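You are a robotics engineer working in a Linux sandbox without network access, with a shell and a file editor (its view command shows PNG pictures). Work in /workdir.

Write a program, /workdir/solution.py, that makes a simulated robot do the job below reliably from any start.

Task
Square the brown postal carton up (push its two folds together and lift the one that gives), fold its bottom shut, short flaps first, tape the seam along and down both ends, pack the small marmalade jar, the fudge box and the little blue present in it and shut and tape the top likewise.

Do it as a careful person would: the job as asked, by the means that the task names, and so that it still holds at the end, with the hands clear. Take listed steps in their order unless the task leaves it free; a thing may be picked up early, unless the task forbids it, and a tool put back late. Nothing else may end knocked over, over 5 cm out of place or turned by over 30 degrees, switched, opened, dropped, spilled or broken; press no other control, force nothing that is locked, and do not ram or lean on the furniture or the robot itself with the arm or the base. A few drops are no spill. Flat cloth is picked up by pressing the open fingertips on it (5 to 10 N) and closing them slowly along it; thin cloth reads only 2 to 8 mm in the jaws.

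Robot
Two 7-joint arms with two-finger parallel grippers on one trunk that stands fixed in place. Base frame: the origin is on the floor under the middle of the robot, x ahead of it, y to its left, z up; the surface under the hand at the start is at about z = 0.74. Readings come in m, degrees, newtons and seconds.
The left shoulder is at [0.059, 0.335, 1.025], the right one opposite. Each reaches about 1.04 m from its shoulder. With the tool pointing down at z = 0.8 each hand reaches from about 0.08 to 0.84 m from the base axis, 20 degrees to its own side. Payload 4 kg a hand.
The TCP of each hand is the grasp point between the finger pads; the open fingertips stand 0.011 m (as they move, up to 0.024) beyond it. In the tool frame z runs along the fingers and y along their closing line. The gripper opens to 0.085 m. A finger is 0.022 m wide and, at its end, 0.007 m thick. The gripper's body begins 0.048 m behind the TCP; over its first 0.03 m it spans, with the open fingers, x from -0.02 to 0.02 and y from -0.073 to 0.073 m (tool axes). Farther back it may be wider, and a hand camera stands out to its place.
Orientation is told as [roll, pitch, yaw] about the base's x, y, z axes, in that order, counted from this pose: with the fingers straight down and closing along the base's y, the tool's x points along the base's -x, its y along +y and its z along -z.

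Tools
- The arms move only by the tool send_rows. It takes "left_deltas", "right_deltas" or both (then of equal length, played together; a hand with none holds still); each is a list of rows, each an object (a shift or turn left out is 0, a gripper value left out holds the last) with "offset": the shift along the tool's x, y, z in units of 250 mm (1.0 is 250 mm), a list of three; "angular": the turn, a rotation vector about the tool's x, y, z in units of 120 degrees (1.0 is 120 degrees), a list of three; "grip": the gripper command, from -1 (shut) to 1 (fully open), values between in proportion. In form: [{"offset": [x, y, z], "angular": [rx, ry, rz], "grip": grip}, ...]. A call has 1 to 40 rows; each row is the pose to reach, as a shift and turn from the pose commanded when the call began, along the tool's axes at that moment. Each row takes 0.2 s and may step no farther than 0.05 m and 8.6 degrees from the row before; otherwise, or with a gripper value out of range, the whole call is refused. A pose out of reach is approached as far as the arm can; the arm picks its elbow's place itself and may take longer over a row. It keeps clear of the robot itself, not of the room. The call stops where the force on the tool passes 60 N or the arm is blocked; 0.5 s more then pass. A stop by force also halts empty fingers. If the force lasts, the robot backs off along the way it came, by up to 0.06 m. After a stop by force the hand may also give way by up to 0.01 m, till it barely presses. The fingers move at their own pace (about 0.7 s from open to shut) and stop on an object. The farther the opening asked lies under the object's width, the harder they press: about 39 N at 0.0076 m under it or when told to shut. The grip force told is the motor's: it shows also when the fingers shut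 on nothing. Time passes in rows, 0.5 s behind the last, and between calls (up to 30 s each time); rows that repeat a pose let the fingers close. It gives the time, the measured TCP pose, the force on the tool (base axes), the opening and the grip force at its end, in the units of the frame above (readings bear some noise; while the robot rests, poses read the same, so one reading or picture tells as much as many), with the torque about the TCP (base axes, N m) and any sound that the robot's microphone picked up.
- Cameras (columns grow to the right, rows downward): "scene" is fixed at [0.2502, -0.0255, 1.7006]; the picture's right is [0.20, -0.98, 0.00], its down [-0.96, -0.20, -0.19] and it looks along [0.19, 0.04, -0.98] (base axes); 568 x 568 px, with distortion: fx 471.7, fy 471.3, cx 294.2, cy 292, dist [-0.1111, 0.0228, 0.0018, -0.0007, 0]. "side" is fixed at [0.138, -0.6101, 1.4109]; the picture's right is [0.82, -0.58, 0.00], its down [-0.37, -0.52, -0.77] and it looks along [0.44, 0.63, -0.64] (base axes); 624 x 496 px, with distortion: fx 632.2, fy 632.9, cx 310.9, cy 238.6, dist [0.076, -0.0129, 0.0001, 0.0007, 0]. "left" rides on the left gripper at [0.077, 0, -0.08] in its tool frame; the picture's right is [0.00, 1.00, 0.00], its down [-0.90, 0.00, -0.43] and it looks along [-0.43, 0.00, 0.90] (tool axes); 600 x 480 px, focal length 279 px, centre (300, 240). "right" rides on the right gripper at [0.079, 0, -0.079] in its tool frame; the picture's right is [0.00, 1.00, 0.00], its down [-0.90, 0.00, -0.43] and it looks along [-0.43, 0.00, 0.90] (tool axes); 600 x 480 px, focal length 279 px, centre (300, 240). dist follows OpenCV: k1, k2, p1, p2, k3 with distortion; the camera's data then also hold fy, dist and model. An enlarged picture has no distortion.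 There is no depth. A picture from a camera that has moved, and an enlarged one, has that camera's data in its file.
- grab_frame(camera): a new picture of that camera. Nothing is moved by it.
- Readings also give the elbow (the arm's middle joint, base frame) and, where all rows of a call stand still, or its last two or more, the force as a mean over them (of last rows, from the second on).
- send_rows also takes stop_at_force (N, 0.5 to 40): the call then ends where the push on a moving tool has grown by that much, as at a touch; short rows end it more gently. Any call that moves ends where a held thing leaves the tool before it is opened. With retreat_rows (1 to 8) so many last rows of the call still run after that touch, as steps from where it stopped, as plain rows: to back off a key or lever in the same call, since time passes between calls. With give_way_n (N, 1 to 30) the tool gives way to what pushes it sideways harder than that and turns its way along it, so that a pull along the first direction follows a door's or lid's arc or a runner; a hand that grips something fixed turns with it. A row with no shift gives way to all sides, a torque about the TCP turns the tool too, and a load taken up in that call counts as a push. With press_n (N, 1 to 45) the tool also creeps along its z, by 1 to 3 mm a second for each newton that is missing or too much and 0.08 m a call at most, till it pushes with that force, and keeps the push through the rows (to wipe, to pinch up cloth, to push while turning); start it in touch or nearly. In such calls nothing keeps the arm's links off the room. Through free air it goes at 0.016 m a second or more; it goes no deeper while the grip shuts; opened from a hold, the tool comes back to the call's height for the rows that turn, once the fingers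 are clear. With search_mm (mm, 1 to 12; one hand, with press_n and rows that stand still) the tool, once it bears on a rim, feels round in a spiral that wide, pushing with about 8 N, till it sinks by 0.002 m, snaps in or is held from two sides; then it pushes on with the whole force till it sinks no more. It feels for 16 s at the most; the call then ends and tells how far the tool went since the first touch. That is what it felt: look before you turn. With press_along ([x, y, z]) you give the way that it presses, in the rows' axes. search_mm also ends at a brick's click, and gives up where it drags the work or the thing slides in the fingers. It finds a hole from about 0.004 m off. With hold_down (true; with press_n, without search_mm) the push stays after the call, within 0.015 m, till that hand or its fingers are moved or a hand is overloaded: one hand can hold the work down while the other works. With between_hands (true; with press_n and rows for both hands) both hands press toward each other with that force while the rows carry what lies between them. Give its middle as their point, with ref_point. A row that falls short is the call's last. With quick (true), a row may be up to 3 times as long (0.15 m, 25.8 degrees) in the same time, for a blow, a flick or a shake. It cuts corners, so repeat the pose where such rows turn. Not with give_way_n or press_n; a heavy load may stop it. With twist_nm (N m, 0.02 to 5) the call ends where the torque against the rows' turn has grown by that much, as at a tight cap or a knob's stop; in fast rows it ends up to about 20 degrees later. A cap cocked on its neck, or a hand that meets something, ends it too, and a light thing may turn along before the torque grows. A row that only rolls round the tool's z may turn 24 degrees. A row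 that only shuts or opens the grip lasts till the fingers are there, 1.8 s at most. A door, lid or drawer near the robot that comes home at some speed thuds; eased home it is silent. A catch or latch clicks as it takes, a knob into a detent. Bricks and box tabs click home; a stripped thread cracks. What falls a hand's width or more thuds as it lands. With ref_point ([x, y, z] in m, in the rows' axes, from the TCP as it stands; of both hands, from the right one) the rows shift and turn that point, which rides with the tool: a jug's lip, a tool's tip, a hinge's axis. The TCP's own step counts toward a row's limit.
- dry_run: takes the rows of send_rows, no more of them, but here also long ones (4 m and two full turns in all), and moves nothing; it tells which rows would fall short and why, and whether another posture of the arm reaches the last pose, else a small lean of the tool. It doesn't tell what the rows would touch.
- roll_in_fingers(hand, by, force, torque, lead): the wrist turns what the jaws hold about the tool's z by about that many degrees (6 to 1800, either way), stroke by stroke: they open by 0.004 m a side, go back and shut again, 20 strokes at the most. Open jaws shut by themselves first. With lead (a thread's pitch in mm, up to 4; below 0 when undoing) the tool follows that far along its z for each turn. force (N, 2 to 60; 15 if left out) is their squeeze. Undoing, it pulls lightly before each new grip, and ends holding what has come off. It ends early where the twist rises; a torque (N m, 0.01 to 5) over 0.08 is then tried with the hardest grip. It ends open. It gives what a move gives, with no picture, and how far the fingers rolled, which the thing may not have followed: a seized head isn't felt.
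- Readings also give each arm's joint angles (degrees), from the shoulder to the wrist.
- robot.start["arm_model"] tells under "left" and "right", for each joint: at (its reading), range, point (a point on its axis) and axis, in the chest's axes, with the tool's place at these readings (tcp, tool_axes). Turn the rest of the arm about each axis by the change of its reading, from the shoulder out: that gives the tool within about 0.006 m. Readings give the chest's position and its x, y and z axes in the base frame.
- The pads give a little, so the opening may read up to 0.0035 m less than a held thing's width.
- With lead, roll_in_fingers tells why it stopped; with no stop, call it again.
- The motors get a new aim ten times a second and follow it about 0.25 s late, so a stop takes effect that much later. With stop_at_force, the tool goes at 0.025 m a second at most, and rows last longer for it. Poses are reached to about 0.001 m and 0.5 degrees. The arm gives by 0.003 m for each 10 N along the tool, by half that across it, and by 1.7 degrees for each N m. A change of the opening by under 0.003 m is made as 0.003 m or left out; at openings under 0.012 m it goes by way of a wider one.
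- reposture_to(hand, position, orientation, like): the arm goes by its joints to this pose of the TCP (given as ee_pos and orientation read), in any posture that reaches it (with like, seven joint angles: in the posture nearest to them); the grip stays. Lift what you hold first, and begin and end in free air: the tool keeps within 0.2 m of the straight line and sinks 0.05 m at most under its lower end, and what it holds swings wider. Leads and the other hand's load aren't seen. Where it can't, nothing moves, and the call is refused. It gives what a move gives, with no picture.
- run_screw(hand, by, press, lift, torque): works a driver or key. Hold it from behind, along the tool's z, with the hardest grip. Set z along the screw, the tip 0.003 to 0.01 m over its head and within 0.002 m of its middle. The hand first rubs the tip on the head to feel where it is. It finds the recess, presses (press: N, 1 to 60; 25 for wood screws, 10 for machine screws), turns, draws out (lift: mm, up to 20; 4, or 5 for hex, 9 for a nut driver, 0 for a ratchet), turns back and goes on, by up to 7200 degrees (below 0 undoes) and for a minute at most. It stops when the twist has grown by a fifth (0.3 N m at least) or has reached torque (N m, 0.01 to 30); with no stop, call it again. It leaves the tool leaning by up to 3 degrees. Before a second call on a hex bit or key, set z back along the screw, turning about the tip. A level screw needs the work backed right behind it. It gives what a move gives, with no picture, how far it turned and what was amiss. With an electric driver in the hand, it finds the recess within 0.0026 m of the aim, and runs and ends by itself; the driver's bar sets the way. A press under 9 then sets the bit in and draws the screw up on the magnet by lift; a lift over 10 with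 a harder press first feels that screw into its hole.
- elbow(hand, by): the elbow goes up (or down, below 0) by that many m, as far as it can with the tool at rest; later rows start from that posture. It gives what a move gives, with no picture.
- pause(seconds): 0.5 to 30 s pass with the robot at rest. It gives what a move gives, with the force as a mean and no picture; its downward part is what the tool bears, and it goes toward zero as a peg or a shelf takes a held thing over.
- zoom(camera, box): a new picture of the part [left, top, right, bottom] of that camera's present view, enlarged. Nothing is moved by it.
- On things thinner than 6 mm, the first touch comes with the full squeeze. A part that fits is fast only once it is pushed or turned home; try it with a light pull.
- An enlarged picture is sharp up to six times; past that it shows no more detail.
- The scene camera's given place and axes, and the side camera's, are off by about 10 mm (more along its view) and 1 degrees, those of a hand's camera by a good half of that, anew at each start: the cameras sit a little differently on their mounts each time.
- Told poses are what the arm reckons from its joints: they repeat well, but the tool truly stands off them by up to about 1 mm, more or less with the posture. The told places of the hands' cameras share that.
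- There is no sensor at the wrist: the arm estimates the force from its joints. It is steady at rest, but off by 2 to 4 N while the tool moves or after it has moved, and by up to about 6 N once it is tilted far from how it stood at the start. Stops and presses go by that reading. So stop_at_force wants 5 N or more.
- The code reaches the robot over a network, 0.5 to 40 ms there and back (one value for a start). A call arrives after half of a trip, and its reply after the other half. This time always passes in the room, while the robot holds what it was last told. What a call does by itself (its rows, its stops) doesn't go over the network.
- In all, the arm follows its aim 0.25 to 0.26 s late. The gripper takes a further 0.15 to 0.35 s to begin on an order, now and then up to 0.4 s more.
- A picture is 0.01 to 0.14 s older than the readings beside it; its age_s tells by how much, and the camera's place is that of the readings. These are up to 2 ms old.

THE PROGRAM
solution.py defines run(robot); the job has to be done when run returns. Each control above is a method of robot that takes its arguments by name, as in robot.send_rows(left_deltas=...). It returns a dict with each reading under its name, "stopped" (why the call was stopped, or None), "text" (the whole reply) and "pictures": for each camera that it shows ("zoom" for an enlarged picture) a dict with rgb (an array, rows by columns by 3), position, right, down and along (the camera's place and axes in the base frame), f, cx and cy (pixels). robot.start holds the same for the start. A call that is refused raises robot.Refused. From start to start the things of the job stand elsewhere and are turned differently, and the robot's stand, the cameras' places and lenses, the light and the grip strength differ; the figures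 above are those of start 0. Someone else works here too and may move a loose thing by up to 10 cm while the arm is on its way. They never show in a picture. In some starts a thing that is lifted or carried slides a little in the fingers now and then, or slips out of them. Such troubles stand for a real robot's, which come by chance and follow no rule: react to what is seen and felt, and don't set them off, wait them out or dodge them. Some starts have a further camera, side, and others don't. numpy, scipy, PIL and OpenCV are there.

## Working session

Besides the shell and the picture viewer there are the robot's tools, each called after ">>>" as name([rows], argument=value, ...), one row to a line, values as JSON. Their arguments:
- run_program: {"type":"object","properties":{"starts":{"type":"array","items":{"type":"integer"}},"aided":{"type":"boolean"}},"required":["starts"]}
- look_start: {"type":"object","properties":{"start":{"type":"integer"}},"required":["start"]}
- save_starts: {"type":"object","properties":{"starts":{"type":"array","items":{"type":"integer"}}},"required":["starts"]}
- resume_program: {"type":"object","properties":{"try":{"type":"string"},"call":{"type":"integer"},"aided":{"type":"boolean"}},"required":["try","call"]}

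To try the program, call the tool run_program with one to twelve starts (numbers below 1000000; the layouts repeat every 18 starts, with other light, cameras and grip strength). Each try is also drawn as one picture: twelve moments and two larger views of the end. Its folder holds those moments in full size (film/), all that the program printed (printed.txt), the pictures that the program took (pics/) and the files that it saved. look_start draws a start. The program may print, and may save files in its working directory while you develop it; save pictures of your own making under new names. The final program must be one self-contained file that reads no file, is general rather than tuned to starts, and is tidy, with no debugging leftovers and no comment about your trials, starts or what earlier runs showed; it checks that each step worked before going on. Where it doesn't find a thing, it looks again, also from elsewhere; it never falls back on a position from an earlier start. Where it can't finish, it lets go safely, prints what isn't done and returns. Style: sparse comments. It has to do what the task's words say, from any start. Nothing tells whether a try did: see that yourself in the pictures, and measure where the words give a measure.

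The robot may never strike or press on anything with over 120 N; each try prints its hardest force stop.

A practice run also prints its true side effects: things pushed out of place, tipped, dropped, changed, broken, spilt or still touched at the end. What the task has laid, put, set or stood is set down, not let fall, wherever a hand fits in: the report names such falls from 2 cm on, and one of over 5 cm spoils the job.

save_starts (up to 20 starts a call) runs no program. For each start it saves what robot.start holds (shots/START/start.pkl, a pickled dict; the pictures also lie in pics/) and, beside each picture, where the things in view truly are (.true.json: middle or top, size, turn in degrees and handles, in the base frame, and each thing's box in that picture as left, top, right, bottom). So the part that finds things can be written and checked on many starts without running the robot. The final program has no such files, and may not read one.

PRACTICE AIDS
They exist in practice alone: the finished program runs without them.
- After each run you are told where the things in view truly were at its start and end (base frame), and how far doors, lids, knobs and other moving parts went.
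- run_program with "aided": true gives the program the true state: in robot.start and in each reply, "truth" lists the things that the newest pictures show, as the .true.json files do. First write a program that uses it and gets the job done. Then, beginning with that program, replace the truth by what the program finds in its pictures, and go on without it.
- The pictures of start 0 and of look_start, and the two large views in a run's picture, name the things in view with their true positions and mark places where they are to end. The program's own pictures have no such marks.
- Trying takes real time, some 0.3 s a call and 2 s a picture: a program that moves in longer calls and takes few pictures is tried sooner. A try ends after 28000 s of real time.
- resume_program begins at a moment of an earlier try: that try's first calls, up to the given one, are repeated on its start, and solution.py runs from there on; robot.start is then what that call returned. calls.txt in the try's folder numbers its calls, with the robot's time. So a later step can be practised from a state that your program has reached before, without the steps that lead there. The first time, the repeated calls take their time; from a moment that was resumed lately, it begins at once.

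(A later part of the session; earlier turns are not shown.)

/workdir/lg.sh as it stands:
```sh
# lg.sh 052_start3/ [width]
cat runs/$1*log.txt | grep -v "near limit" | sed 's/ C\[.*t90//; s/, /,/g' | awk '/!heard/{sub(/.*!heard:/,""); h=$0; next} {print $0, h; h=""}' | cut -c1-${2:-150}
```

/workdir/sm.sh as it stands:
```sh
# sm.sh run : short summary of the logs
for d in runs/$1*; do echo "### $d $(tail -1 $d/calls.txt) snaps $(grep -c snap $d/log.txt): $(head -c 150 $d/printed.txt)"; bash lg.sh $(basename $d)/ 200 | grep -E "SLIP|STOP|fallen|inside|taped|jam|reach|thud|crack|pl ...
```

>>> run_program(starts=[24,25,26,27,28,29,30,31], aided=true)

```text
start 24: the program ran to its end; ended at 725 s after 311 calls; force stops 0; side effects: none; picture: runs/069_start24/film.png
truly, at the start (base frame, m): brown postal carton middle [0.518, -0.213, 0.742], turned -90.0 degrees; small marmalade jar middle [0.648, 0.14, 0.772], turned -21.0 degrees; brown postal carton inside top [0.468, -0.214, 0.818], turned -90.0 degrees; fudge box middle [0.619, 0.066, 0.76], turned -18.0 degrees; little blue present middle [0.59, -0.009, 0.762], turned -23.0 degrees; brown postal carton left wall middle [0.518, -0.183, 0.748], turned to 2.0 degrees (shut 90.0, open 0.0); brown postal carton front bottom flap middle [0.424, -0.214, 0.742], turned to 0.0 degrees (shut 90.0, open 0.0); brown postal carton left bottom flap middle [0.428, -0.184, 0.748], turned to 0.0 degrees (shut 90.0, open 0.0); brown postal carton back wall middle [0.519, -0.363, 0.751], turned to 178.0 degrees (shut 90.0, open 0.0); brown postal carton back bottom flap middle [0.425, -0.364, 0.751], turned to 0.0 degrees (shut 90.0, open 0.0); brown postal carton right wall middle [0.519,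 -0.393, 0.744], turned to 2.0 degrees (shut 90.0, open 0.0); brown postal carton right bottom flap middle [0.429, -0.394, 0.744], turned to -0.0 degrees (shut 90.0, open 0.0); brown postal carton left top flap middle [0.608, -0.183, 0.748], turned to 0.0 degrees (shut 90.0, open 0.0); brown postal carton front top flap middle [0.612, -0.213, 0.742], turned to 0.0 degrees (shut 90.0, open 0.0); brown postal carton back top flap middle [0.613, -0.362, 0.751], turned to 0.0 degrees (shut 90.0, open 0.0); red present tray middle [0.619, 0.066, 0.746], turned -21.0 degrees
truly, at the end (base frame, m): brown postal carton middle [0.423, -0.099, 0.797], turned 13.0 degrees; small marmalade jar middle [0.434, -0.175, 0.772], turned -9.0 degrees; brown postal carton inside top [0.441, -0.174, 0.748], turned 13.0 degrees; fudge box middle [0.479, -0.119, 0.763], turned 8.0 degrees; little blue present middle [0.505, -0.195, 0.765], turned 4.0 degrees; brown postal carton front top flap middle [0.432, -0.136, 0.853], turned to 90.3 degrees (shut 90.0, open 0.0); brown postal carton back top flap middle [0.448, -0.212, 0.853], turned to 90.2 degrees (shut 90.0, open 0.0); brown postal carton left top flap middle [0.373, -0.19, 0.849], turned to 90.0 degrees (shut 90.0, open 0.0); brown postal carton right top flap middle [0.507, -0.158, 0.849], turned to 90.0 degrees (shut 90.0, open 0.0); brown postal carton back wall middle [0.456, -0.249, 0.797], turned to 89.4 degrees (shut 90.0, open 0.0); brown postal carton left wall middle [0.336, -0.199, 0.797], turned to 90.6 degrees (shut 90.0, open 0.0); brown postal carton right wall middle [0.544, -0.15, 0.797], turned to 90.6 degrees (shut 90.0, open 0.0); brown postal carton front bottom flap middle [0.432, -0.136, 0.742], turned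 to 90.0 degrees (shut 90.0, open 0.0); brown postal carton back bottom flap middle [0.448, -0.212, 0.742], turned to 90.0 degrees (shut 90.0, open 0.0); red present tray middle [0.619, 0.088, 0.746], turned -24.0 degrees; brown postal carton left bottom flap middle [0.373, -0.19, 0.745], turned to 89.7 degrees (shut 90.0, open 0.0)
truly, parts that move: brown postal carton left wall turns from 90 (shut) to 0 (open) degrees: 2 at the start, 2 to 132.8 on the way, 90.6 at the end; brown postal carton front bottom flap turns from 90 (shut) to 0 (open) degrees: 0 at the start, 0 to 90.3 on the way, 90 at the end; brown postal carton left bottom flap turns from 90 (shut) to 0 (open) degrees: 0 at the start, 0 to 138.9 on the way, 89.7 at the end; brown postal carton back wall turns from 90 (shut) to 0 (open) degrees: 178 at the start, 47.2 to 178 on the way, 89.4 at the end; brown postal carton back bottom flap turns from 90 (shut) to 0 (open) degrees: 0 at the start, 0 to 90.3 on the way, 90 at the end; brown postal carton right wall turns from 90 (shut) to 0 (open) degrees: 2 at the start, 2 to 132.8 on the way, 90.6 at the end; brown postal carton right bottom flap turns from 90 (shut) to 0 (open) degrees: -0 at the start, -0 to 143.2 on the way, 89.7 at the end; brown postal carton left top flap turns from 90 (shut) to 0 (open) degrees: 0 at the start, 0 to 141.4 on the way, 90 at the end
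The carton is packed, and taped shut at the bottom and the top.

start 25: the program ran to its end; ended at 713 s after 295 calls; force stops 0; side effects: parcel fudge broken; picture: runs/069_start25/film.png
truly, at the start (base frame, m): brown postal carton middle [0.4, -0.215, 0.742], turned -90.0 degrees; small marmalade jar middle [0.358, 0.057, 0.772], turned -164.0 degrees; brown postal carton inside top [0.35, -0.215, 0.818], turned -90.0 degrees; fudge box middle [0.336, 0.134, 0.76], turned -161.0 degrees; little blue present middle [0.314, 0.211, 0.762], turned -166.0 degrees; red present tray middle [0.336, 0.134, 0.746], turned -164.0 degrees; brown postal carton back top flap middle [0.494, -0.365, 0.751], turned to 0.0 degrees (shut 90.0, open 0.0); brown postal carton back wall middle [0.4, -0.365, 0.751], turned to 178.0 degrees (shut 90.0, open 0.0); brown postal carton back bottom flap middle [0.306, -0.365, 0.751], turned to 0.0 degrees (shut 90.0, open 0.0); brown postal carton left top flap middle [0.49, -0.185, 0.748], turned to 0.0 degrees (shut 90.0, open 0.0); red tape gun middle [0.42, -0.61, 0.769], turned 0.0 degrees; brown postal carton front top flap middle [0.494, -0.215, 0.742], turned to 0.0 degrees (shut 90.0, open 0.0); brown postal carton left wall middle [0.4, -0.185, 0.748], turned to 2.0 degrees (shut 90.0, open 0.0); brown postal carton front bottom flap middle [0.306, -0.215, 0.742], turned to 0.0 degrees (shut 90.0, open 0.0); carton leaflet middle [0.76, -0.27, 0.873], turned -90.0 degrees; brown postal carton left bottom flap middle [0.31, -0.185, 0.748], turned to 0.0 degrees (shut 90.0, open 0.0)
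truly, at the end (base frame, m): brown postal carton middle [0.425, -0.102, 0.797], turned 12.0 degrees; small marmalade jar middle [0.433, -0.18, 0.774], turned 32.0 degrees; brown postal carton inside top [0.442, -0.177, 0.748], turned 12.0 degrees; fudge box middle [0.482, -0.124, 0.763], turned 6.0 degrees; little blue present middle [0.504, -0.197, 0.765], turned 4.0 degrees; brown postal carton back top flap middle [0.449, -0.215, 0.853], turned to 90.3 degrees (shut 90.0, open 0.0); brown postal carton front top flap middle [0.433, -0.139, 0.853], turned to 90.3 degrees (shut 90.0, open 0.0); brown postal carton left top flap middle [0.374, -0.192, 0.849], turned to 90.0 degrees (shut 90.0, open 0.0); brown postal carton right top flap middle [0.508, -0.162, 0.849], turned to 90.0 degrees (shut 90.0, open 0.0); brown postal carton back wall middle [0.458, -0.252, 0.797], turned to 89.8 degrees (shut 90.0, open 0.0); brown postal carton left wall middle [0.337, -0.2, 0.797], turned to 90.2 degrees (shut 90.0, open 0.0); brown postal carton right wall middle [0.546, -0.154, 0.797], turned to 90.2 degrees (shut 90.0, open 0.0); red present tray middle [0.336, 0.134, 0.746], turned -164.0 degrees; brown postal carton back bottom flap middle [0.449, -0.215, 0.742], turned to 90.0 degrees (shut 90.0, open 0.0); brown postal carton front bottom flap middle [0.433, -0.139, 0.742], turned to 90.0 degrees (shut 90.0, open 0.0); red tape gun middle [0.419, -0.61, 0.769], turned 1.0 degrees
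truly, parts that move: brown postal carton back top flap turns from 90 (shut) to 0 (open) degrees: 0 at the start, -1.4 to 90.3 on the way, 90.3 at the end; brown postal carton back wall turns from 90 (shut) to 0 (open) degrees: 178 at the start, 46.5 to 178 on the way, 89.8 at the end; brown postal carton back bottom flap turns from 90 (shut) to 0 (open) degrees: 0 at the start, 0 to 90.3 on the way, 90 at the end; brown postal carton left top flap turns from 90 (shut) to 0 (open) degrees: 0 at the start, 0 to 137 on the way, 90 at the end; brown postal carton front top flap turns from 90 (shut) to 0 (open) degrees: 0 at the start, -1.2 to 90.3 on the way, 90.3 at the end; brown postal carton left wall turns from 90 (shut) to 0 (open) degrees: 2 at the start, 2 to 133.5 on the way, 90.2 at the end; brown postal carton front bottom flap turns from 90 (shut) to 0 (open) degrees: 0 at the start, 0 to 90.3 on the way, 90 at the end; brown postal carton left bottom flap turns from 90 (shut) to 0 (open) degrees: 0 at the start, 0 to 138.3 on the way, 89.7 at the end
The carton is packed, and taped shut at the bottom and the top.

start 26: the program ran to its end; ended at 1016 s after 418 calls; force stops 0; side effects: none; picture: runs/069_start26/film.png
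truly, at the start (base frame, m): brown postal carton middle [0.364, -0.075, 0.742], turned -86.0 degrees; small marmalade jar middle [0.323, 0.216, 0.772], turned 109.0 degrees; brown postal carton inside top [0.315, -0.078, 0.818], turned -86.0 degrees; fudge box middle [0.399, 0.242, 0.76], turned 112.0 degrees; little blue present middle [0.474, 0.268, 0.762], turned 107.0 degrees; brown postal carton back top flap middle [0.468, -0.217, 0.751], turned to 0.0 degrees (shut 90.0, open 0.0); brown postal carton right top flap middle [0.467, -0.248, 0.744], turned to -0.0 degrees (shut 90.0, open 0.0); brown postal carton front top flap middle [0.458, -0.068, 0.742], turned to 0.0 degrees (shut 90.0, open 0.0); brown postal carton left top flap middle [0.452, -0.038, 0.748], turned to 0.0 degrees (shut 90.0, open 0.0); brown postal carton back wall middle [0.375, -0.224, 0.751], turned to 178.0 degrees (shut 90.0, open 0.0); carton leaflet middle [0.763, -0.221, 0.873], turned -89.0 degrees; red present tray middle [0.399, 0.242, 0.746], turned 109.0 degrees; brown postal carton right wall middle [0.377, -0.254, 0.744], turned to 2.0 degrees (shut 90.0, open 0.0); brown postal carton left wall middle [0.362, -0.045, 0.748], turned to 2.0 degrees (shut 90.0, open 0.0); brown postal carton back bottom flap middle [0.281, -0.231, 0.751], turned to 0.0 degrees (shut 90.0, open 0.0); brown postal carton right bottom flap middle [0.287, -0.261, 0.744], turned to -0.0 degrees (shut 90.0, open 0.0)
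truly, at the end (base frame, m): brown postal carton middle [0.423, -0.102, 0.797], turned 12.0 degrees; small marmalade jar middle [0.43, -0.18, 0.774], turned -145.0 degrees; brown postal carton inside top [0.439, -0.177, 0.748], turned 12.0 degrees; fudge box middle [0.48, -0.126, 0.763], turned 8.0 degrees; little blue present middle [0.503, -0.204, 0.765], turned 7.0 degrees; brown postal carton back top flap middle [0.446, -0.215, 0.853], turned to 90.3 degrees (shut 90.0, open 0.0); brown postal carton front top flap middle [0.431, -0.139, 0.853], turned to 90.3 degrees (shut 90.0, open 0.0); brown postal carton left top flap middle [0.372, -0.192, 0.849], turned to 90.0 degrees (shut 90.0, open 0.0); brown postal carton right top flap middle [0.506, -0.162, 0.849], turned to 90.0 degrees (shut 90.0, open 0.0); brown postal carton back wall middle [0.454, -0.252, 0.797], turned to 89.5 degrees (shut 90.0, open 0.0); red tape gun middle [0.414, -0.514, 0.769], turned 11.0 degrees; brown postal carton left wall middle [0.334, -0.2, 0.797], turned to 90.5 degrees (shut 90.0, open 0.0); brown postal carton right wall middle [0.543, -0.155, 0.797], turned to 90.5 degrees (shut 90.0, open 0.0); brown postal carton back bottom flap middle [0.446, -0.215, 0.742], turned to 90.0 degrees (shut 90.0, open 0.0); brown postal carton front bottom flap middle [0.431, -0.139, 0.742], turned to 90.0 degrees (shut 90.0, open 0.0); brown postal carton left bottom flap middle [0.372, -0.192, 0.745], turned to 89.7 degrees (shut 90.0, open 0.0)
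truly, parts that move: brown postal carton back top flap turns from 90 (shut) to 0 (open) degrees: 0 at the start, -0.4 to 90.3 on the way, 90.3 at the end; brown postal carton right top flap turns from 90 (shut) to 0 (open) degrees: -0 at the start, -0 to 139.8 on the way, 90 at the end; brown postal carton front top flap turns from 90 (shut) to 0 (open) degrees: 0 at the start, -0.9 to 90.3 on the way, 90.3 at the end; brown postal carton left top flap turns from 90 (shut) to 0 (open) degrees: 0 at the start, 0 to 141.5 on the way, 90 at the end; brown postal carton back wall turns from 90 (shut) to 0 (open) degrees: 178 at the start, 47 to 178 on the way, 89.5 at the end; brown postal carton right wall turns from 90 (shut) to 0 (open) degrees: 2 at the start, 2 to 133 on the way, 90.5 at the end; brown postal carton left wall turns from 90 (shut) to 0 (open) degrees: 2 at the start, 2 to 133 on the way, 90.5 at the end; brown postal carton back bottom flap turns from 90 (shut) to 0 (open) degrees: 0 at the start, 0 to 90.3 on the way, 90 at the end
The carton is packed, and taped shut at the bottom and the top.

start 27: the program ran to its end; ended at 300 s after 127 calls; force stops 0; side effects: none; picture: runs/069_start27/film.png
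truly, at the start (base frame, m): brown postal carton middle [0.452, -0.157, 0.742], turned -80.0 degrees; small marmalade jar middle [0.517, 0.084, 0.772], turned -121.0 degrees; brown postal carton inside top [0.403, -0.166, 0.818], turned -80.0 degrees; fudge box middle [0.448, 0.125, 0.76], turned -118.0 degrees; little blue present middle [0.38, 0.166, 0.762], turned -123.0 degrees; brown postal carton back wall middle [0.479, -0.304, 0.751], turned to 178.0 degrees (shut 90.0, open 0.0); brown postal carton back top flap middle [0.571, -0.288, 0.751], turned to 0.0 degrees (shut 90.0, open 0.0); brown postal carton back bottom flap middle [0.387, -0.321, 0.751], turned to 0.0 degrees (shut 90.0, open 0.0); red present tray middle [0.448, 0.125, 0.746], turned -121.0 degrees; brown postal carton front top flap middle [0.544, -0.14, 0.742], turned to 0.0 degrees (shut 90.0, open 0.0); brown postal carton left wall middle [0.447, -0.127, 0.748], turned to 2.0 degrees (shut 90.0, open 0.0); brown postal carton front bottom flap middle [0.36, -0.174, 0.742], turned to 0.0 degrees (shut 90.0, open 0.0); red tape gun middle [0.499, -0.604, 0.769], turned -4.0 degrees; brown postal carton left top flap middle [0.535, -0.111, 0.748], turned to 0.0 degrees (shut 90.0, open 0.0); brown postal carton left bottom flap middle [0.358, -0.144, 0.748], turned to 0.0 degrees (shut 90.0, open 0.0); carton leaflet middle [0.848, -0.176, 0.873], turned -76.0 degrees
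truly, at the end (base frame, m): brown postal carton middle [0.42, -0.103, 0.871], turned -169.0 degrees; small marmalade jar middle [0.517, 0.084, 0.772], turned -121.0 degrees; brown postal carton inside top [0.435, -0.178, 0.921], turned -169.0 degrees; fudge box middle [0.448, 0.125, 0.76], turned -118.0 degrees; little blue present middle [0.38, 0.166, 0.762], turned -123.0 degrees; red tape gun middle [0.711, -0.496, 0.769], turned 146.0 degrees; brown postal carton front bottom flap middle [0.426, -0.133, 0.95], turned to 53.2 degrees (shut 90.0, open 0.0); brown postal carton left bottom flap middle [0.502, -0.165, 0.925], turned to 87.4 degrees (shut 90.0, open 0.0); brown postal carton right bottom flap middle [0.368, -0.192, 0.925], turned to 87.4 degrees (shut 90.0, open 0.0); brown postal carton back bottom flap middle [0.445, -0.224, 0.95], turned to 53.2 degrees (shut 90.0, open 0.0); brown postal carton left wall middle [0.54, -0.157, 0.871], turned to 90.1 degrees (shut 90.0, open 0.0); brown postal carton front top flap middle [0.42, -0.104, 0.778], turned to 0.8 degrees (shut 90.0, open 0.0); brown postal carton right wall middle [0.33, -0.2, 0.871], turned to 90.1 degrees (shut 90.0, open 0.0); red present tray middle [0.448, 0.125, 0.746], turned -121.0 degrees; brown postal carton back wall middle [0.451, -0.254, 0.871], turned to 89.9 degrees (shut 90.0, open 0.0); brown postal carton left top flap middle [0.54, -0.157, 0.782], turned to 0.0 degrees (shut 90.0, open 0.0)
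truly, parts that move: brown postal carton back wall turns from 90 (shut) to 0 (open) degrees: 178 at the start, 47.1 to 178 on the way, 89.9 at the end; brown postal carton back top flap turns from 90 (shut) to 0 (open) degrees: 0 at the start, 0 to 1.9 on the way, 1.5 at the end; brown postal carton back bottom flap turns from 90 (shut) to 0 (open) degrees: 0 at the start, 0 to 90.3 on the way, 53.2 at the end; brown postal carton front top flap turns from 90 (shut) to 0 (open) degrees: 0 at the start, 0 to 1.2 on the way, 0.8 at the end; brown postal carton left wall turns from 90 (shut) to 0 (open) degrees: 2 at the start, 2 to 132.9 on the way, 90.1 at the end; brown postal carton front bottom flap turns from 90 (shut) to 0 (open) degrees: 0 at the start, 0 to 90.3 on the way, 53.2 at the end; brown postal carton left top flap turns from 90 (shut) to 0 (open) degrees: 0 at the start, 0 to 0 on the way, 0 at the end; brown postal carton left bottom flap turns from 90 (shut) to 0 (open) degrees: 0 at the start, 0 to 139.4 on the way, 87.4 at the end
Stopped: it found no way there; nothing moved. Not done: tape the bottom, turn it upright, pack the jar, pack the fudge box, pack the present, fold the top, tape the top.

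start 28: the program ran to its end; ended at 701 s after 294 calls; force stops 0; side effects: none; picture: runs/069_start28/film.png
truly, at the start (base frame, m): brown postal carton middle [0.352, -0.153, 0.742], turned -55.0 degrees; small marmalade jar middle [0.406, 0.241, 0.772], turned -35.0 degrees; brown postal carton inside top [0.311, -0.182, 0.818], turned -55.0 degrees; fudge box middle [0.36, 0.176, 0.76], turned -32.0 degrees; little blue present middle [0.314, 0.11, 0.762], turned -37.0 degrees; brown postal carton back wall middle [0.437, -0.277, 0.751], turned to 178.0 degrees (shut 90.0, open 0.0); brown postal carton right wall middle [0.455, -0.301, 0.744], turned to 2.0 degrees (shut 90.0, open 0.0); brown postal carton back top flap middle [0.514, -0.223, 0.751], turned to 0.0 degrees (shut 90.0, open 0.0); brown postal carton back bottom flap middle [0.36, -0.33, 0.751], turned to 0.0 degrees (shut 90.0, open 0.0); brown postal carton right top flap middle [0.528, -0.25, 0.744], turned to -0.0 degrees (shut 90.0, open 0.0); brown postal carton right bottom flap middle [0.381, -0.353, 0.744], turned to -0.0 degrees (shut 90.0, open 0.0); red present tray middle [0.36, 0.176, 0.746], turned -35.0 degrees; red tape gun middle [0.413, -0.487, 0.769], turned -19.0 degrees; brown postal carton left wall middle [0.334, -0.129, 0.748], turned to 2.0 degrees (shut 90.0, open 0.0); brown postal carton front top flap middle [0.429, -0.1, 0.742], turned to 0.0 degrees (shut 90.0, open 0.0); brown postal carton front bottom flap middle [0.275, -0.207, 0.742], turned to 0.0 degrees (shut 90.0, open 0.0)
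truly, at the end (base frame, m): brown postal carton middle [0.423, -0.101, 0.797], turned 12.0 degrees; small marmalade jar middle [0.434, -0.177, 0.772], turned 72.0 degrees; brown postal carton inside top [0.439, -0.176, 0.748], turned 12.0 degrees; fudge box middle [0.478, -0.122, 0.763], turned -172.0 degrees; little blue present middle [0.504, -0.198, 0.765], turned -178.0 degrees; brown postal carton back top flap middle [0.447, -0.214, 0.853], turned to 90.2 degrees (shut 90.0, open 0.0); brown postal carton front top flap middle [0.431, -0.138, 0.853], turned to 90.3 degrees (shut 90.0, open 0.0); brown postal carton left top flap middle [0.372, -0.191, 0.849], turned to 90.0 degrees (shut 90.0, open 0.0); brown postal carton right top flap middle [0.506, -0.161, 0.849], turned to 90.0 degrees (shut 90.0, open 0.0); brown postal carton back wall middle [0.455, -0.251, 0.797], turned to 89.8 degrees (shut 90.0, open 0.0); red tape gun middle [0.412, -0.486, 0.769], turned -18.0 degrees; brown postal carton left wall middle [0.335, -0.199, 0.797], turned to 90.2 degrees (shut 90.0, open 0.0); brown postal carton right wall middle [0.544, -0.153, 0.797], turned to 90.2 degrees (shut 90.0, open 0.0); red present tray middle [0.36, 0.176, 0.746], turned -35.0 degrees; brown postal carton back bottom flap middle [0.447, -0.214, 0.742], turned to 90.0 degrees (shut 90.0, open 0.0); brown postal carton front bottom flap middle [0.431, -0.138, 0.742], turned to 90.0 degrees (shut 90.0, open 0.0)
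truly, parts that move: brown postal carton back wall turns from 90 (shut) to 0 (open) degrees: 178 at the start, 47.2 to 178 on the way, 89.8 at the end; brown postal carton right wall turns from 90 (shut) to 0 (open) degrees: 2 at the start, 2 to 132.8 on the way, 90.2 at the end; brown postal carton back top flap turns from 90 (shut) to 0 (open) degrees: 0 at the start, 0 to 90.3 on the way, 90.2 at the end; brown postal carton back bottom flap turns from 90 (shut) to 0 (open) degrees: 0 at the start, 0 to 90.3 on the way, 90 at the end; brown postal carton right top flap turns from 90 (shut) to 0 (open) degrees: -0 at the start, -0 to 140.1 on the way, 90 at the end; brown postal carton right bottom flap turns from 90 (shut) to 0 (open) degrees: -0 at the start, -0 to 140.4 on the way, 89.7 at the end; brown postal carton left wall turns from 90 (shut) to 0 (open) degrees: 2 at the start, 2 to 132.8 on the way, 90.2 at the end; brown postal carton front top flap turns from 90 (shut) to 0 (open) degrees: 0 at the start, -1.3 to 90.3 on the way, 90.3 at the end
The carton is packed, and taped shut at the bottom and the top.

start 29: the program ran to its end; ended at 896 s after 370 calls; force stops 0; side effects: none; picture: runs/069_start29/film.png
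truly, at the start (base frame, m): brown postal carton middle [0.4, -0.115, 0.742], turned -90.0 degrees; small marmalade jar middle [0.466, 0.098, 0.772], turned -97.0 degrees; brown postal carton inside top [0.35, -0.115, 0.818], turned -90.0 degrees; fudge box middle [0.387, 0.108, 0.76], turned -94.0 degrees; little blue present middle [0.308, 0.118, 0.762], turned -99.0 degrees; brown postal carton back top flap middle [0.494, -0.265, 0.751], turned to 0.0 degrees (shut 90.0, open 0.0); brown postal carton right top flap middle [0.49, -0.295, 0.744], turned to -0.0 degrees (shut 90.0, open 0.0); brown postal carton back wall middle [0.4, -0.265, 0.751], turned to 178.0 degrees (shut 90.0, open 0.0); brown postal carton right wall middle [0.4, -0.295, 0.744], turned to 2.0 degrees (shut 90.0, open 0.0); red present tray middle [0.387, 0.108, 0.746], turned -97.0 degrees; brown postal carton back bottom flap middle [0.306, -0.265, 0.751], turned to 0.0 degrees (shut 90.0, open 0.0); brown postal carton right bottom flap middle [0.31, -0.295, 0.744], turned to -0.0 degrees (shut 90.0, open 0.0); brown postal carton front top flap middle [0.494, -0.115, 0.742], turned to 0.0 degrees (shut 90.0, open 0.0); brown postal carton left top flap middle [0.49, -0.085, 0.748], turned to 0.0 degrees (shut 90.0, open 0.0); brown postal carton left wall middle [0.4, -0.085, 0.748], turned to 2.0 degrees (shut 90.0, open 0.0); red tape gun middle [0.42, -0.51, 0.769], turned 0.0 degrees
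truly, at the end (base frame, m): brown postal carton middle [0.424, -0.1, 0.797], turned 13.0 degrees; small marmalade jar middle [0.43, -0.177, 0.774], turned -124.0 degrees; brown postal carton inside top [0.441, -0.175, 0.748], turned 13.0 degrees; fudge box middle [0.479, -0.122, 0.763], turned -171.0 degrees; little blue present middle [0.503, -0.197, 0.765], turned -171.0 degrees; brown postal carton front top flap middle [0.433, -0.137, 0.853], turned to 90.3 degrees (shut 90.0, open 0.0); brown postal carton back top flap middle [0.449, -0.213, 0.853], turned to 90.3 degrees (shut 90.0, open 0.0); brown postal carton left top flap middle [0.374, -0.191, 0.849], turned to 90.0 degrees (shut 90.0, open 0.0); brown postal carton right top flap middle [0.508, -0.16, 0.849], turned to 90.0 degrees (shut 90.0, open 0.0); brown postal carton back wall middle [0.457, -0.25, 0.797], turned to 89.7 degrees (shut 90.0, open 0.0); red tape gun middle [0.42, -0.51, 0.769], turned 0.0 degrees; brown postal carton left wall middle [0.337, -0.199, 0.797], turned to 90.3 degrees (shut 90.0, open 0.0); red present tray middle [0.387, 0.108, 0.746], turned -97.0 degrees; brown postal carton right wall middle [0.545, -0.151, 0.797], turned to 90.3 degrees (shut 90.0, open 0.0); brown postal carton front bottom flap middle [0.433, -0.137, 0.742], turned to 90.0 degrees (shut 90.0, open 0.0); brown postal carton back bottom flap middle [0.449, -0.213, 0.742], turned to 90.0 degrees (shut 90.0, open 0.0)
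truly, parts that move: brown postal carton back top flap turns from 90 (shut) to 0 (open) degrees: 0 at the start, 0 to 90.3 on the way, 90.3 at the end; brown postal carton right top flap turns from 90 (shut) to 0 (open) degrees: -0 at the start, -0 to 140.7 on the way, 90 at the end; brown postal carton back wall turns from 90 (shut) to 0 (open) degrees: 178 at the start, 47.3 to 178 on the way, 89.7 at the end; brown postal carton right wall turns from 90 (shut) to 0 (open) degrees: 2 at the start, 2 to 132.7 on the way, 90.3 at the end; brown postal carton back bottom flap turns from 90 (shut) to 0 (open) degrees: 0 at the start, 0 to 90.3 on the way, 90 at the end; brown postal carton right bottom flap turns from 90 (shut) to 0 (open) degrees: -0 at the start, -0 to 140.9 on the way, 89.7 at the end; brown postal carton front top flap turns from 90 (shut) to 0 (open) degrees: 0 at the start, -1.5 to 90.3 on the way, 90.3 at the end; brown postal carton left top flap turns from 90 (shut) to 0 (open) degrees: 0 at the start, 0 to 139.2 on the way, 90 at the end
The carton is packed, and taped shut at the bottom and the top.

start 30: the program ran to its end; ended at 798 s after 336 calls; force stops 0; side effects: none; picture: runs/069_start30/film.png
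truly, at the start (base frame, m): brown postal carton middle [0.434, -0.282, 0.742], turned -80.0 degrees; small marmalade jar middle [0.378, 0.118, 0.772], turned -29.0 degrees; brown postal carton inside top [0.386, -0.291, 0.818], turned -80.0 degrees; fudge box middle [0.339, 0.048, 0.76], turned -26.0 degrees; little blue present middle [0.3, -0.022, 0.762], turned -31.0 degrees; brown postal carton back wall middle [0.46, -0.43, 0.751], turned to 178.0 degrees (shut 90.0, open 0.0); brown postal carton right wall middle [0.465, -0.46, 0.744], turned to 2.0 degrees (shut 90.0, open 0.0); brown postal carton back top flap middle [0.552, -0.414, 0.751], turned to 0.0 degrees (shut 90.0, open 0.0); brown postal carton right top flap middle [0.553, -0.445, 0.744], turned to -0.0 degrees (shut 90.0, open 0.0); brown postal carton back bottom flap middle [0.367, -0.446, 0.751], turned to 0.0 degrees (shut 90.0, open 0.0); brown postal carton right bottom flap middle [0.376, -0.475, 0.744], turned to -0.0 degrees (shut 90.0, open 0.0); carton leaflet middle [0.734, -0.343, 0.873], turned -76.0 degrees; brown postal carton front top flap middle [0.527, -0.267, 0.742], turned to 0.0 degrees (shut 90.0, open 0.0); brown postal carton left wall middle [0.429, -0.253, 0.748], turned to 2.0 degrees (shut 90.0, open 0.0); brown postal carton left top flap middle [0.518, -0.238, 0.748], turned to 0.0 degrees (shut 90.0, open 0.0); brown postal carton front bottom flap middle [0.342, -0.298, 0.742], turned to 0.0 degrees (shut 90.0, open 0.0)
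truly, at the end (base frame, m): brown postal carton middle [0.416, -0.1, 0.797], turned 13.0 degrees; small marmalade jar middle [0.424, -0.177, 0.774], turned -60.0 degrees; brown postal carton inside top [0.433, -0.175, 0.748], turned 13.0 degrees; fudge box middle [0.471, -0.121, 0.763], turned -172.0 degrees; little blue present middle [0.494, -0.198, 0.765], turned 2.0 degrees; brown postal carton back top flap middle [0.441, -0.212, 0.853], turned to 90.2 degrees (shut 90.0, open 0.0); brown postal carton front top flap middle [0.424, -0.137, 0.853], turned to 90.3 degrees (shut 90.0, open 0.0); brown postal carton right top flap middle [0.499, -0.159, 0.849], turned to 90.0 degrees (shut 90.0, open 0.0); brown postal carton left top flap middle [0.366, -0.19, 0.849], turned to 90.0 degrees (shut 90.0, open 0.0); brown postal carton back wall middle [0.449, -0.25, 0.797], turned to 89.8 degrees (shut 90.0, open 0.0); brown postal carton right wall middle [0.537, -0.151, 0.797], turned to 90.2 degrees (shut 90.0, open 0.0); brown postal carton left wall middle [0.328, -0.198, 0.797], turned to 90.2 degrees (shut 90.0, open 0.0); red present tray middle [0.339, 0.048, 0.746], turned -29.0 degrees; brown postal carton back bottom flap middle [0.441, -0.212, 0.742], turned to 90.0 degrees (shut 90.0, open 0.0); brown postal carton front bottom flap middle [0.424, -0.137, 0.742], turned to 90.0 degrees (shut 90.0, open 0.0); brown postal carton left bottom flap middle [0.366, -0.19, 0.745], turned to 89.7 degrees (shut 90.0, open 0.0)
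truly, parts that move: brown postal carton back wall turns from 90 (shut) to 0 (open) degrees: 178 at the start, 47.1 to 178 on the way, 89.8 at the end; brown postal carton right wall turns from 90 (shut) to 0 (open) degrees: 2 at the start, 2 to 132.9 on the way, 90.2 at the end; brown postal carton back top flap turns from 90 (shut) to 0 (open) degrees: 0 at the start, 0 to 90.3 on the way, 90.2 at the end; brown postal carton right top flap turns from 90 (shut) to 0 (open) degrees: -0 at the start, -0 to 138.9 on the way, 90 at the end; brown postal carton back bottom flap turns from 90 (shut) to 0 (open) degrees: 0 at the start, 0 to 90.3 on the way, 90 at the end; brown postal carton right bottom flap turns from 90 (shut) to 0 (open) degrees: -0 at the start, -0 to 145.5 on the way, 89.7 at the end; brown postal carton front top flap turns from 90 (shut) to 0 (open) degrees: 0 at the start, -1.2 to 90.3 on the way, 90.3 at the end; brown postal carton left wall turns from 90 (shut) to 0 (open) degrees: 2 at the start, 2 to 132.9 on the way, 90.2 at the end
The carton is packed, and taped shut at the bottom and the top.

start 31: the program ran to its end; ended at 703 s after 289 calls; force stops 0; side effects: none; picture: runs/069_start31/film.png
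truly, at the start (base frame, m): brown postal carton middle [0.333, -0.223, 0.742], turned -95.0 degrees; small marmalade jar middle [0.357, 0.124, 0.772], turned 46.0 degrees; brown postal carton inside top [0.283, -0.218, 0.818], turned -95.0 degrees; fudge box middle [0.414, 0.068, 0.76], turned 49.0 degrees; little blue present middle [0.471, 0.013, 0.762], turned 44.0 degrees; red tape gun middle [0.431, -0.559, 0.769], turned 1.0 degrees; brown postal carton right top flap middle [0.406, -0.41, 0.744], turned to -0.0 degrees (shut 90.0, open 0.0); brown postal carton back top flap middle [0.413, -0.381, 0.751], turned to 0.0 degrees (shut 90.0, open 0.0); red present tray middle [0.414, 0.068, 0.746], turned 46.0 degrees; brown postal carton right wall middle [0.316, -0.402, 0.744], turned to 2.0 degrees (shut 90.0, open 0.0); brown postal carton back wall middle [0.319, -0.372, 0.751], turned to 178.0 degrees (shut 90.0, open 0.0); brown postal carton front top flap middle [0.426, -0.231, 0.742], turned to 0.0 degrees (shut 90.0, open 0.0); carton leaflet middle [0.775, -0.181, 0.873], turned -91.0 degrees; brown postal carton left top flap middle [0.425, -0.201, 0.748], turned to 0.0 degrees (shut 90.0, open 0.0); brown postal carton right bottom flap middle [0.227, -0.394, 0.744], turned to -0.0 degrees (shut 90.0, open 0.0); brown postal carton back bottom flap middle [0.226, -0.364, 0.751], turned to 0.0 degrees (shut 90.0, open 0.0)
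truly, at the end (base frame, m): brown postal carton middle [0.423, -0.102, 0.797], turned 13.0 degrees; small marmalade jar middle [0.434, -0.179, 0.772], turned 21.0 degrees; brown postal carton inside top [0.44, -0.177, 0.748], turned 13.0 degrees; fudge box middle [0.478, -0.123, 0.763], turned 8.0 degrees; little blue present middle [0.503, -0.2, 0.765], turned 179.0 degrees; brown postal carton back top flap middle [0.448, -0.215, 0.853], turned to 90.3 degrees (shut 90.0, open 0.0); brown postal carton front top flap middle [0.432, -0.139, 0.853], turned to 90.3 degrees (shut 90.0, open 0.0); brown postal carton left top flap middle [0.373, -0.193, 0.849], turned to 90.0 degrees (shut 90.0, open 0.0); brown postal carton right top flap middle [0.506, -0.161, 0.849], turned to 90.0 degrees (shut 90.0, open 0.0); brown postal carton back wall middle [0.456, -0.252, 0.797], turned to 89.6 degrees (shut 90.0, open 0.0); red present tray middle [0.414, 0.068, 0.746], turned 46.0 degrees; brown postal carton left wall middle [0.336, -0.201, 0.797], turned to 90.4 degrees (shut 90.0, open 0.0); brown postal carton right wall middle [0.544, -0.153, 0.797], turned to 90.4 degrees (shut 90.0, open 0.0); red tape gun middle [0.433, -0.557, 0.769], turned 1.0 degrees; brown postal carton back bottom flap middle [0.448, -0.215, 0.742], turned to 90.0 degrees (shut 90.0, open 0.0); brown postal carton front bottom flap middle [0.432, -0.139, 0.742], turned to 90.0 degrees (shut 90.0, open 0.0)
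truly, parts that move: brown postal carton right top flap turns from 90 (shut) to 0 (open) degrees: -0 at the start, -0 to 139.9 on the way, 90 at the end; brown postal carton back top flap turns from 90 (shut) to 0 (open) degrees: 0 at the start, -0.4 to 90.3 on the way, 90.3 at the end; brown postal carton right wall turns from 90 (shut) to 0 (open) degrees: 2 at the start, 2 to 133.2 on the way, 90.4 at the end; brown postal carton back wall turns from 90 (shut) to 0 (open) degrees: 178 at the start, 46.8 to 178 on the way, 89.6 at the end; brown postal carton front top flap turns from 90 (shut) to 0 (open) degrees: 0 at the start, -1 to 90.3 on the way, 90.3 at the end; brown postal carton left top flap turns from 90 (shut) to 0 (open) degrees: 0 at the start, 0 to 139.9 on the way, 90 at the end; brown postal carton right bottom flap turns from 90 (shut) to 0 (open) degrees: -0 at the start, -0 to 143 on the way, 89.7 at the end; brown postal carton back bottom flap turns from 90 (shut) to 0 (open) degrees: 0 at the start, 0 to 90.3 on the way, 90 at the end
The carton is packed, and taped shut at the bottom and the top.
```

```bash
cd /workdir && bash sm.sh 069; grep -h "^slid" runs/069*/log.txt | awk '{print $NF}' | sort -n | head -8 | tr '\n' ' '
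```

```text
### runs/069_start24 311 725.1 s grab_frame snaps 2: The carton is packed, and taped shut at the bottom and the top.
 #73 spot gun [0.522,-0.655] 3 score 0.38 ease 0 err [0.7 0.4] 1 |taped [1.0,1.0,1.0,1.0] |#162 placed -0.000 |inside jar [-0.036,0.003,-0.0] 0.457 0.912 |#183 placed -0.001 |inside fudge box [0.046,0.038,-0.0] 1.354 0.703 |#204 placed 0.000 |inside present [0.046,-0.028,-0.0] -2.077 0.595 |inside jar [-0.036,0.003,-0.0] 0.300 0.916 |inside jar [-0.007,0.003,-0.0] 0.375 0.898 | #257 spot gun [0.525,-0.653] 4 score 0.39 ease 0 err [1.6 1.1] 1 |taped [1.0,1.0,1.0,1.0] |
### runs/069_start25 295 713.1 s grab_frame snaps 2: The carton is packed, and taped shut at the bottom and the top.
 #20 STOP row 3 (left hand): the held thing left the tool; the commanded p |taped [1.0,1.0,1.0,1.0] |#149 placed -0.001 |inside jar [-0.034,0.001,-0.0] 0.029 0.922 |#164 grasp 0.043 20.5 crack|#169 placed 0.001 |inside fudge box [0.049,0.036,-0.0] -0.007 0.578 |#189 placed -0.000 |inside present [0.050,-0.030,-0.0] -3.097 0.669 |inside jar [-0.035,0.001,-0.0] 0.477 0.919 |inside jar [-0.006,0.001,-0.0] -0.496 0.921 | #259 STOP row 3 (left hand): the held thing left the tool; the commanded p |taped [1.0,1.0,1.0,1.0] |
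### runs/069_start26 418 1015.5 s grab_frame snaps 2: The carton is packed, and taped shut at the bottom and the top.
taped [1.0,1.0,1.0,1.0] | #144 STOP row 5 (left hand): the held thing left the tool; the commanded p |SLIP jar |inside jar [-0.017,0.008,-0.0] 0.171 0.003 |#158 placed -0.001 |inside jar [-0.037,-0.002,-0.0] 0.171 0.917 |#178 placed -0.000 |inside fudge box [0.048,0.032,-0.0] -0.211 0.576 |#198 placed 0.007 |inside present [0.048,-0.039,-0.0] -1.007 0.626 |inside jar [-0.038,-0.001,-0.0] 0.207 0.925 |inside jar [-0.006,-0.002,-0.0] 0.358 0.913 |SLIP gun thud STOP row 6 (right hand): the held thing left the tool; the commanded | #271 fallen [0.62,-0.314,0.823] yaw 166 tilt 101 gy_z -1.0 score 0.62 true yaw 165 tilt 103 handle err [-5. 0| #284 fallen [0.464,-0.588,0.8] yaw 167 tilt 90 gy_z -1.0 score 0.72 true yaw 167 tilt 90 handle err [-9. -0. | #297 fallen [0.463,-0.579,0.797] yaw -93 tilt 92 gy_z -0.9 score 0.78 true yaw -93 tilt 90 handle err [-1. -2| #309 fallen [0.465,-0.582,0.8] yaw -44 tilt 85 gy_z -0.9 score 0.77 true yaw -45 tilt 90 handle err [ 4. -5. | #321 fallen [0.449,-0.592,0.768] yaw -70 tilt 6 gy_z -0.1 score 1.13 true yaw -70 tilt 0 handle err [ 0. -2. | #333 fallen [0.448,-0.591,0.768] yaw -1 tilt 4 gy_z -0.0 score 1.08 true yaw -1 tilt 0 handle err [ 2. 1. -5.|taped [1.0,1.0,1.0,1.0] |
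### runs/069_start27 126 299.9 s send_rows snaps 0: Stopped: it found no way there; nothing moved. Not done: tape the bottom, turn it upright, pack the jar, pack the fudge box, pack the present, fold th
SLIP gun thud STOP row 40 (right hand): the held thing left the tool; the commanded| #112 fallen [0.624,-0.479,0.861] yaw 180 tilt 80 gy_z 0.5 score 0.39 true yaw 146 tilt 0 handle err [-140. 54| #118 fallen [0.735,-0.493,0.769] yaw 147 tilt 6 gy_z -0.0 score 1.06 true yaw 146 tilt 0 handle err [-5. 1. -| #119 !right hand out of reach:row 8 (row 8: joint 4 at its end ; short by 0.039 m and 0.0 degrees) | #120 !right hand out of reach:row 1 (row 1: joint 4 at its end ; short by 0.036 m and 0.0 degrees) | #121 !right hand out of reach:row 1 (row 1: joint 4 at its end ; short by 0.036 m and 0.0 degrees) | #122 !right hand out of reach:row 1 (row 1: joint 4 at its end ; short by 0.034 m and 0.0 degrees) | #123 !right hand out of reach:row 1 (row 1: joint 4 at its end ; short by 0.008 m and 0.0 degrees) | #124 !right hand out of reach:row 1 (row 1: joint 4 at its end ; short by 0.007 m and 0.0 degrees) | #125 !right hand out of reach:row 1 (row 1: joint 4 at its end ; short by 0.006 m and 0.0 degrees) | #126 !right hand out of reach:row 1 (row 1: joint 4 at its end ; short by 0.006 m and 0.0 degrees) |
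### runs/069_start28 294 700.9 s grab_frame snaps 2: The carton is packed, and taped shut at the bottom and the top.
 #14 fit [0.394,-0.213] [35.0,88.3,0.0] 0.56 err [-0.7 1.8] yaw -55.0 shear 88 | #65 spot gun [0.387,-0.496] -18 score 0.30 ease 0 err [1.5 0.1] 1 |taped [1.0,1.0,1.0,1.0] |#149 placed 0.000 |inside jar [-0.039,0.000,-0.0] 0.376 0.915 |#168 placed 0.000 |inside fudge box [0.044,0.035,-0.0] 0.441 0.716 |#188 placed 0.001 |inside present [0.045,-0.033,-0.0] -1.267 0.590 |inside jar [-0.039,-0.0,-0.0] 0.26 0.918 |inside jar [-0.006,-0.001,-0.0] 0.334 0.897 | #241 spot gun [0.387,-0.495] -17 score 0.30 ease 0 err [0.7 1.2] 1 |taped [1.0,1.0,1.0,1.0] |
### runs/069_start29 370 895.6 s grab_frame snaps 2: The carton is packed, and taped shut at the bottom and the top.
 #67 STOP row 11 (right hand): the held thing left the tool; the commanded |SLIP gun | #78 fallen [0.362,-0.475,0.769] yaw -19 tilt 4 gy_z -0.0 score 0.93 true yaw -20 tilt 0 handle err [ 1. -2. -| #91 fallen [0.445,-0.58,0.769] yaw -19 tilt 2 gy_z -0.0 score 1.12 true yaw -19 tilt 0 handle err [-0. -1. -2| #103 STOP row 20 (right hand): the held thing left the tool; the commanded |SLIP gun | #113 fallen [0.371,-0.521,0.769] yaw -7 tilt 1 gy_z 0.0 score 0.89 true yaw -8 tilt 0 handle err [ 0. -2. -2.|taped [1.0,1.0,1.0,1.0] |#227 placed 0.000 |inside jar [-0.037,-0.001,-0.0] -0.191 0.921 |#246 placed 0.004 |inside fudge box [0.047,0.033,-0.0] 0.356 0.624 |#265 placed 0.001 |inside present [0.048,-0.035,-0.0] -0.431 0.531 |inside jar [-0.036,-0.002,-0.0] -0.210 0.915 |inside jar [-0.007,-0.001,-0.0] -0.191 0.914 |taped [1.0,1.0,1.0,1.0] |
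### runs/069_start30 336 798.3 s grab_frame snaps 3: The carton is packed, and taped shut at the bottom and the top.
 #17 fit [0.446,-0.356] [9.6,88.5,0.0] 0.60 err [-0.7 0.5] yaw -80.0 shear 88 | #77 spot gun [0.41,-0.69] -3 score 0.38 ease 0 err [0.9 0.7] 1 | #97 STOP row 3 (left hand): the held thing left the tool; the commanded p |taped [1.0,1.0,1.0,1.0] |#170 placed 0.002 |inside jar [-0.037,-0.002,-0.0] 0.403 0.892 |#190 placed 0.002 |inside fudge box [0.046,0.032,-0.0] -0.052 0.787 |#209 placed 0.003 |inside present [0.045,-0.036,-0.0] -1.929 0.457 |inside jar [-0.037,-0.002,-0.0] -0.438 0.879 |inside jar [-0.007,-0.002,-0.0] 0.460 0.902 | #272 spot gun [0.414,-0.688] -2 score 0.37 ease 0 err [2. 0.8] 1 | #290 STOP row 3 (left hand): the held thing left the tool; the commanded p |taped [1.0,1.0,1.0,1.0] |
### runs/069_start31 289 702.7 s grab_frame snaps 2: The carton is packed, and taped shut at the bottom and the top.
taped [1.0,1.0,1.0,1.0] |#145 placed 0.001 |inside jar [-0.037,0.002,-0.0] 0.011 0.925 |#164 placed 0.000 |inside fudge box [0.045,0.037,-0.0] 0.601 0.762 |#183 placed 0.001 |inside present [0.044,-0.031,-0.0] -4.349 0.733 |inside jar [-0.037,0.002,-0.0] 0.078 0.910 |inside jar [-0.008,0.001,-0.0] 0.024 0.890 | #268 STOP row 3 (left hand): the held thing left the tool; the commanded p |taped [1.0,1.0,1.0,1.0] |
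0.0 0.1071 0.9848 1.0 1.0 1.0 1.0 1.0 
```

```bash
cd /workdir; for d in runs/05[0-9]* runs/06*; do [ -f $d/log.txt ] || continue; echo "$(basename $d) $(grep -E ' grasp 0' $d/log.txt | awk '{printf "%s/%s ", $3, $4}')"; done | awk 'NF>3'; grep -B1 -A12 -m1 crack runs/069_start25/texts.txt | cut -c1-200 | head -30; sed -n 163,165p runs/069_start25/calls.txt
```

```text
050_start11 0.022/22.6 0.022/22.7 0.022/22.4 
051_start11 0.022/22.7 0.0516/20.1 0.0464/17.2 0.052/17.6 0.022/22.7 
052_start12 0.0221/40.0 0.052/21.3 0.0465/18.7 0.052/19.7 0.0221/39.9 
052_start3 0.022/27.9 0.0516/16.0 0.0464/16.4 0.052/16.3 0.022/27.6 
054_start2 0.022/38.6 0.0517/33.5 0.0445/20.9 0.052/34.0 0.022/38.7 
054_start3 0.022/27.5 0.0516/17.1 0.0464/16.6 0.052/16.6 0.022/27.9 
054_start7 0.022/27.8 0.052/27.4 0.0436/19.6 0.052/27.8 0.022/27.8 
055_start1 0.022/27.7 0.0512/27.3 0.0448/15.5 0.052/26.9 0.022/27.2 
055_start5 0.0221/43.6 0.0521/26.5 0.0445/19.5 0.0521/26.6 0.0221/44.0 
055_start6 0.022/24.5 0.0519/24.1 0.0461/23.2 0.0519/24.4 0.022/25.1 
055_start8 0.0221/43.7 0.0516/42.6 0.0521/42.6 0.0444/28.2 0.0521/42.7 0.0221/44.3 
059_start10 0.022/35.3 0.0518/28.1 0.0461/21.4 0.0518/28.1 0.022/36.0 
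059_start13 0.022/36.0 0.0517/27.8 0.046/20.7 0.0519/28.2 
059_start3 0.022/28.7 0.0516/16.1 0.0464/16.8 0.052/16.9 0.022/27.7 
059_start4 0.022/20.9 0.022/20.8 0.052/20.5 0.0464/15.6 0.052/20.1 0.052/20.2 0.022/20.5 
059_start9 0.0221/22.5 0.0521/20.1 0.0463/17.2 0.0521/17.4 0.0221/23.2 
062_start0 0.0221/38.4 0.0516/30.5 0.0449/19.5 0.0521/30.1 0.0221/38.8 
062_start13 0.022/35.9 0.0517/28.0 0.046/21.2 0.0519/28.2 0.022/35.8 
063_start14 0.022/44.6 0.052/34.4 0.0444/22.2 0.052/35.4 0.022/45.0 
063_start15 0.0221/29.0 0.0512/22.9 0.0459/17.0 0.0521/28.2 0.0221/28.8 
063_start17 0.0221/26.7 0.0512/26.3 0.0448/22.4 0.052/26.3 0.0221/26.9 
066_start16 0.0218/40.8 0.0514/23.8 0.0514/24.3 0.0455/23.2 0.0522/24.1 0.0218/41.2 
066_start19 0.0221/32.8 0.0513/19.6 0.0462/19.3 0.052/19.4 0.0221/32.7 0.0221/32.5 0.0221/32.9 
066_start20 0.022/41.2 0.0517/24.7 0.0461/24.1 0.052/24.3 0.022/41.2 
066_start21 0.022/39.0 0.0517/22.8 0.0461/22.3 0.052/23.2 0.022/38.8 
066_start22 0.022/21.5 0.0519/21.3 0.0452/18.4 0.0519/21.2 0.022/21.8 
066_start23 0.0221/22.2 0.052/21.9 0.0464/21.6 0.052/22.0 0.0221/23.2 
069_start24 0.0221/25.7 0.0521/18.0 0.0465/15.1 0.0521/18.2 0.0221/25.7 
069_start25 0.0221/42.4 0.052/40.8 0.0432/20.5 0.052/41.0 0.0221/41.9 
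069_start26 0.0221/31.7 0.052/30.9 0.0517/31.2 0.0439/24.1 0.052/31.2 0.0221/31.7 0.0221/31.4 0.0221/31.7 
069_start28 0.0221/31.1 0.052/23.8 0.0462/23.2 0.052/23.8 0.0221/31.2 
069_start29 0.022/44.7 0.022/45.3 0.022/44.1 0.022/44.8 0.0516/39.5 0.0444/21.9 0.052/35.6 0.022/44.6 
069_start30 0.022/20.9 0.0518/20.4 0.0468/12.6 0.0518/20.1 0.022/21.0 
069_start31 0.022/32.8 0.0516/26.0 0.046/24.9 0.052/25.4 0.022/33.1 
163 387.6 s grab_frame
164 389.6 s send_rows
165 391.3 s send_rows
```

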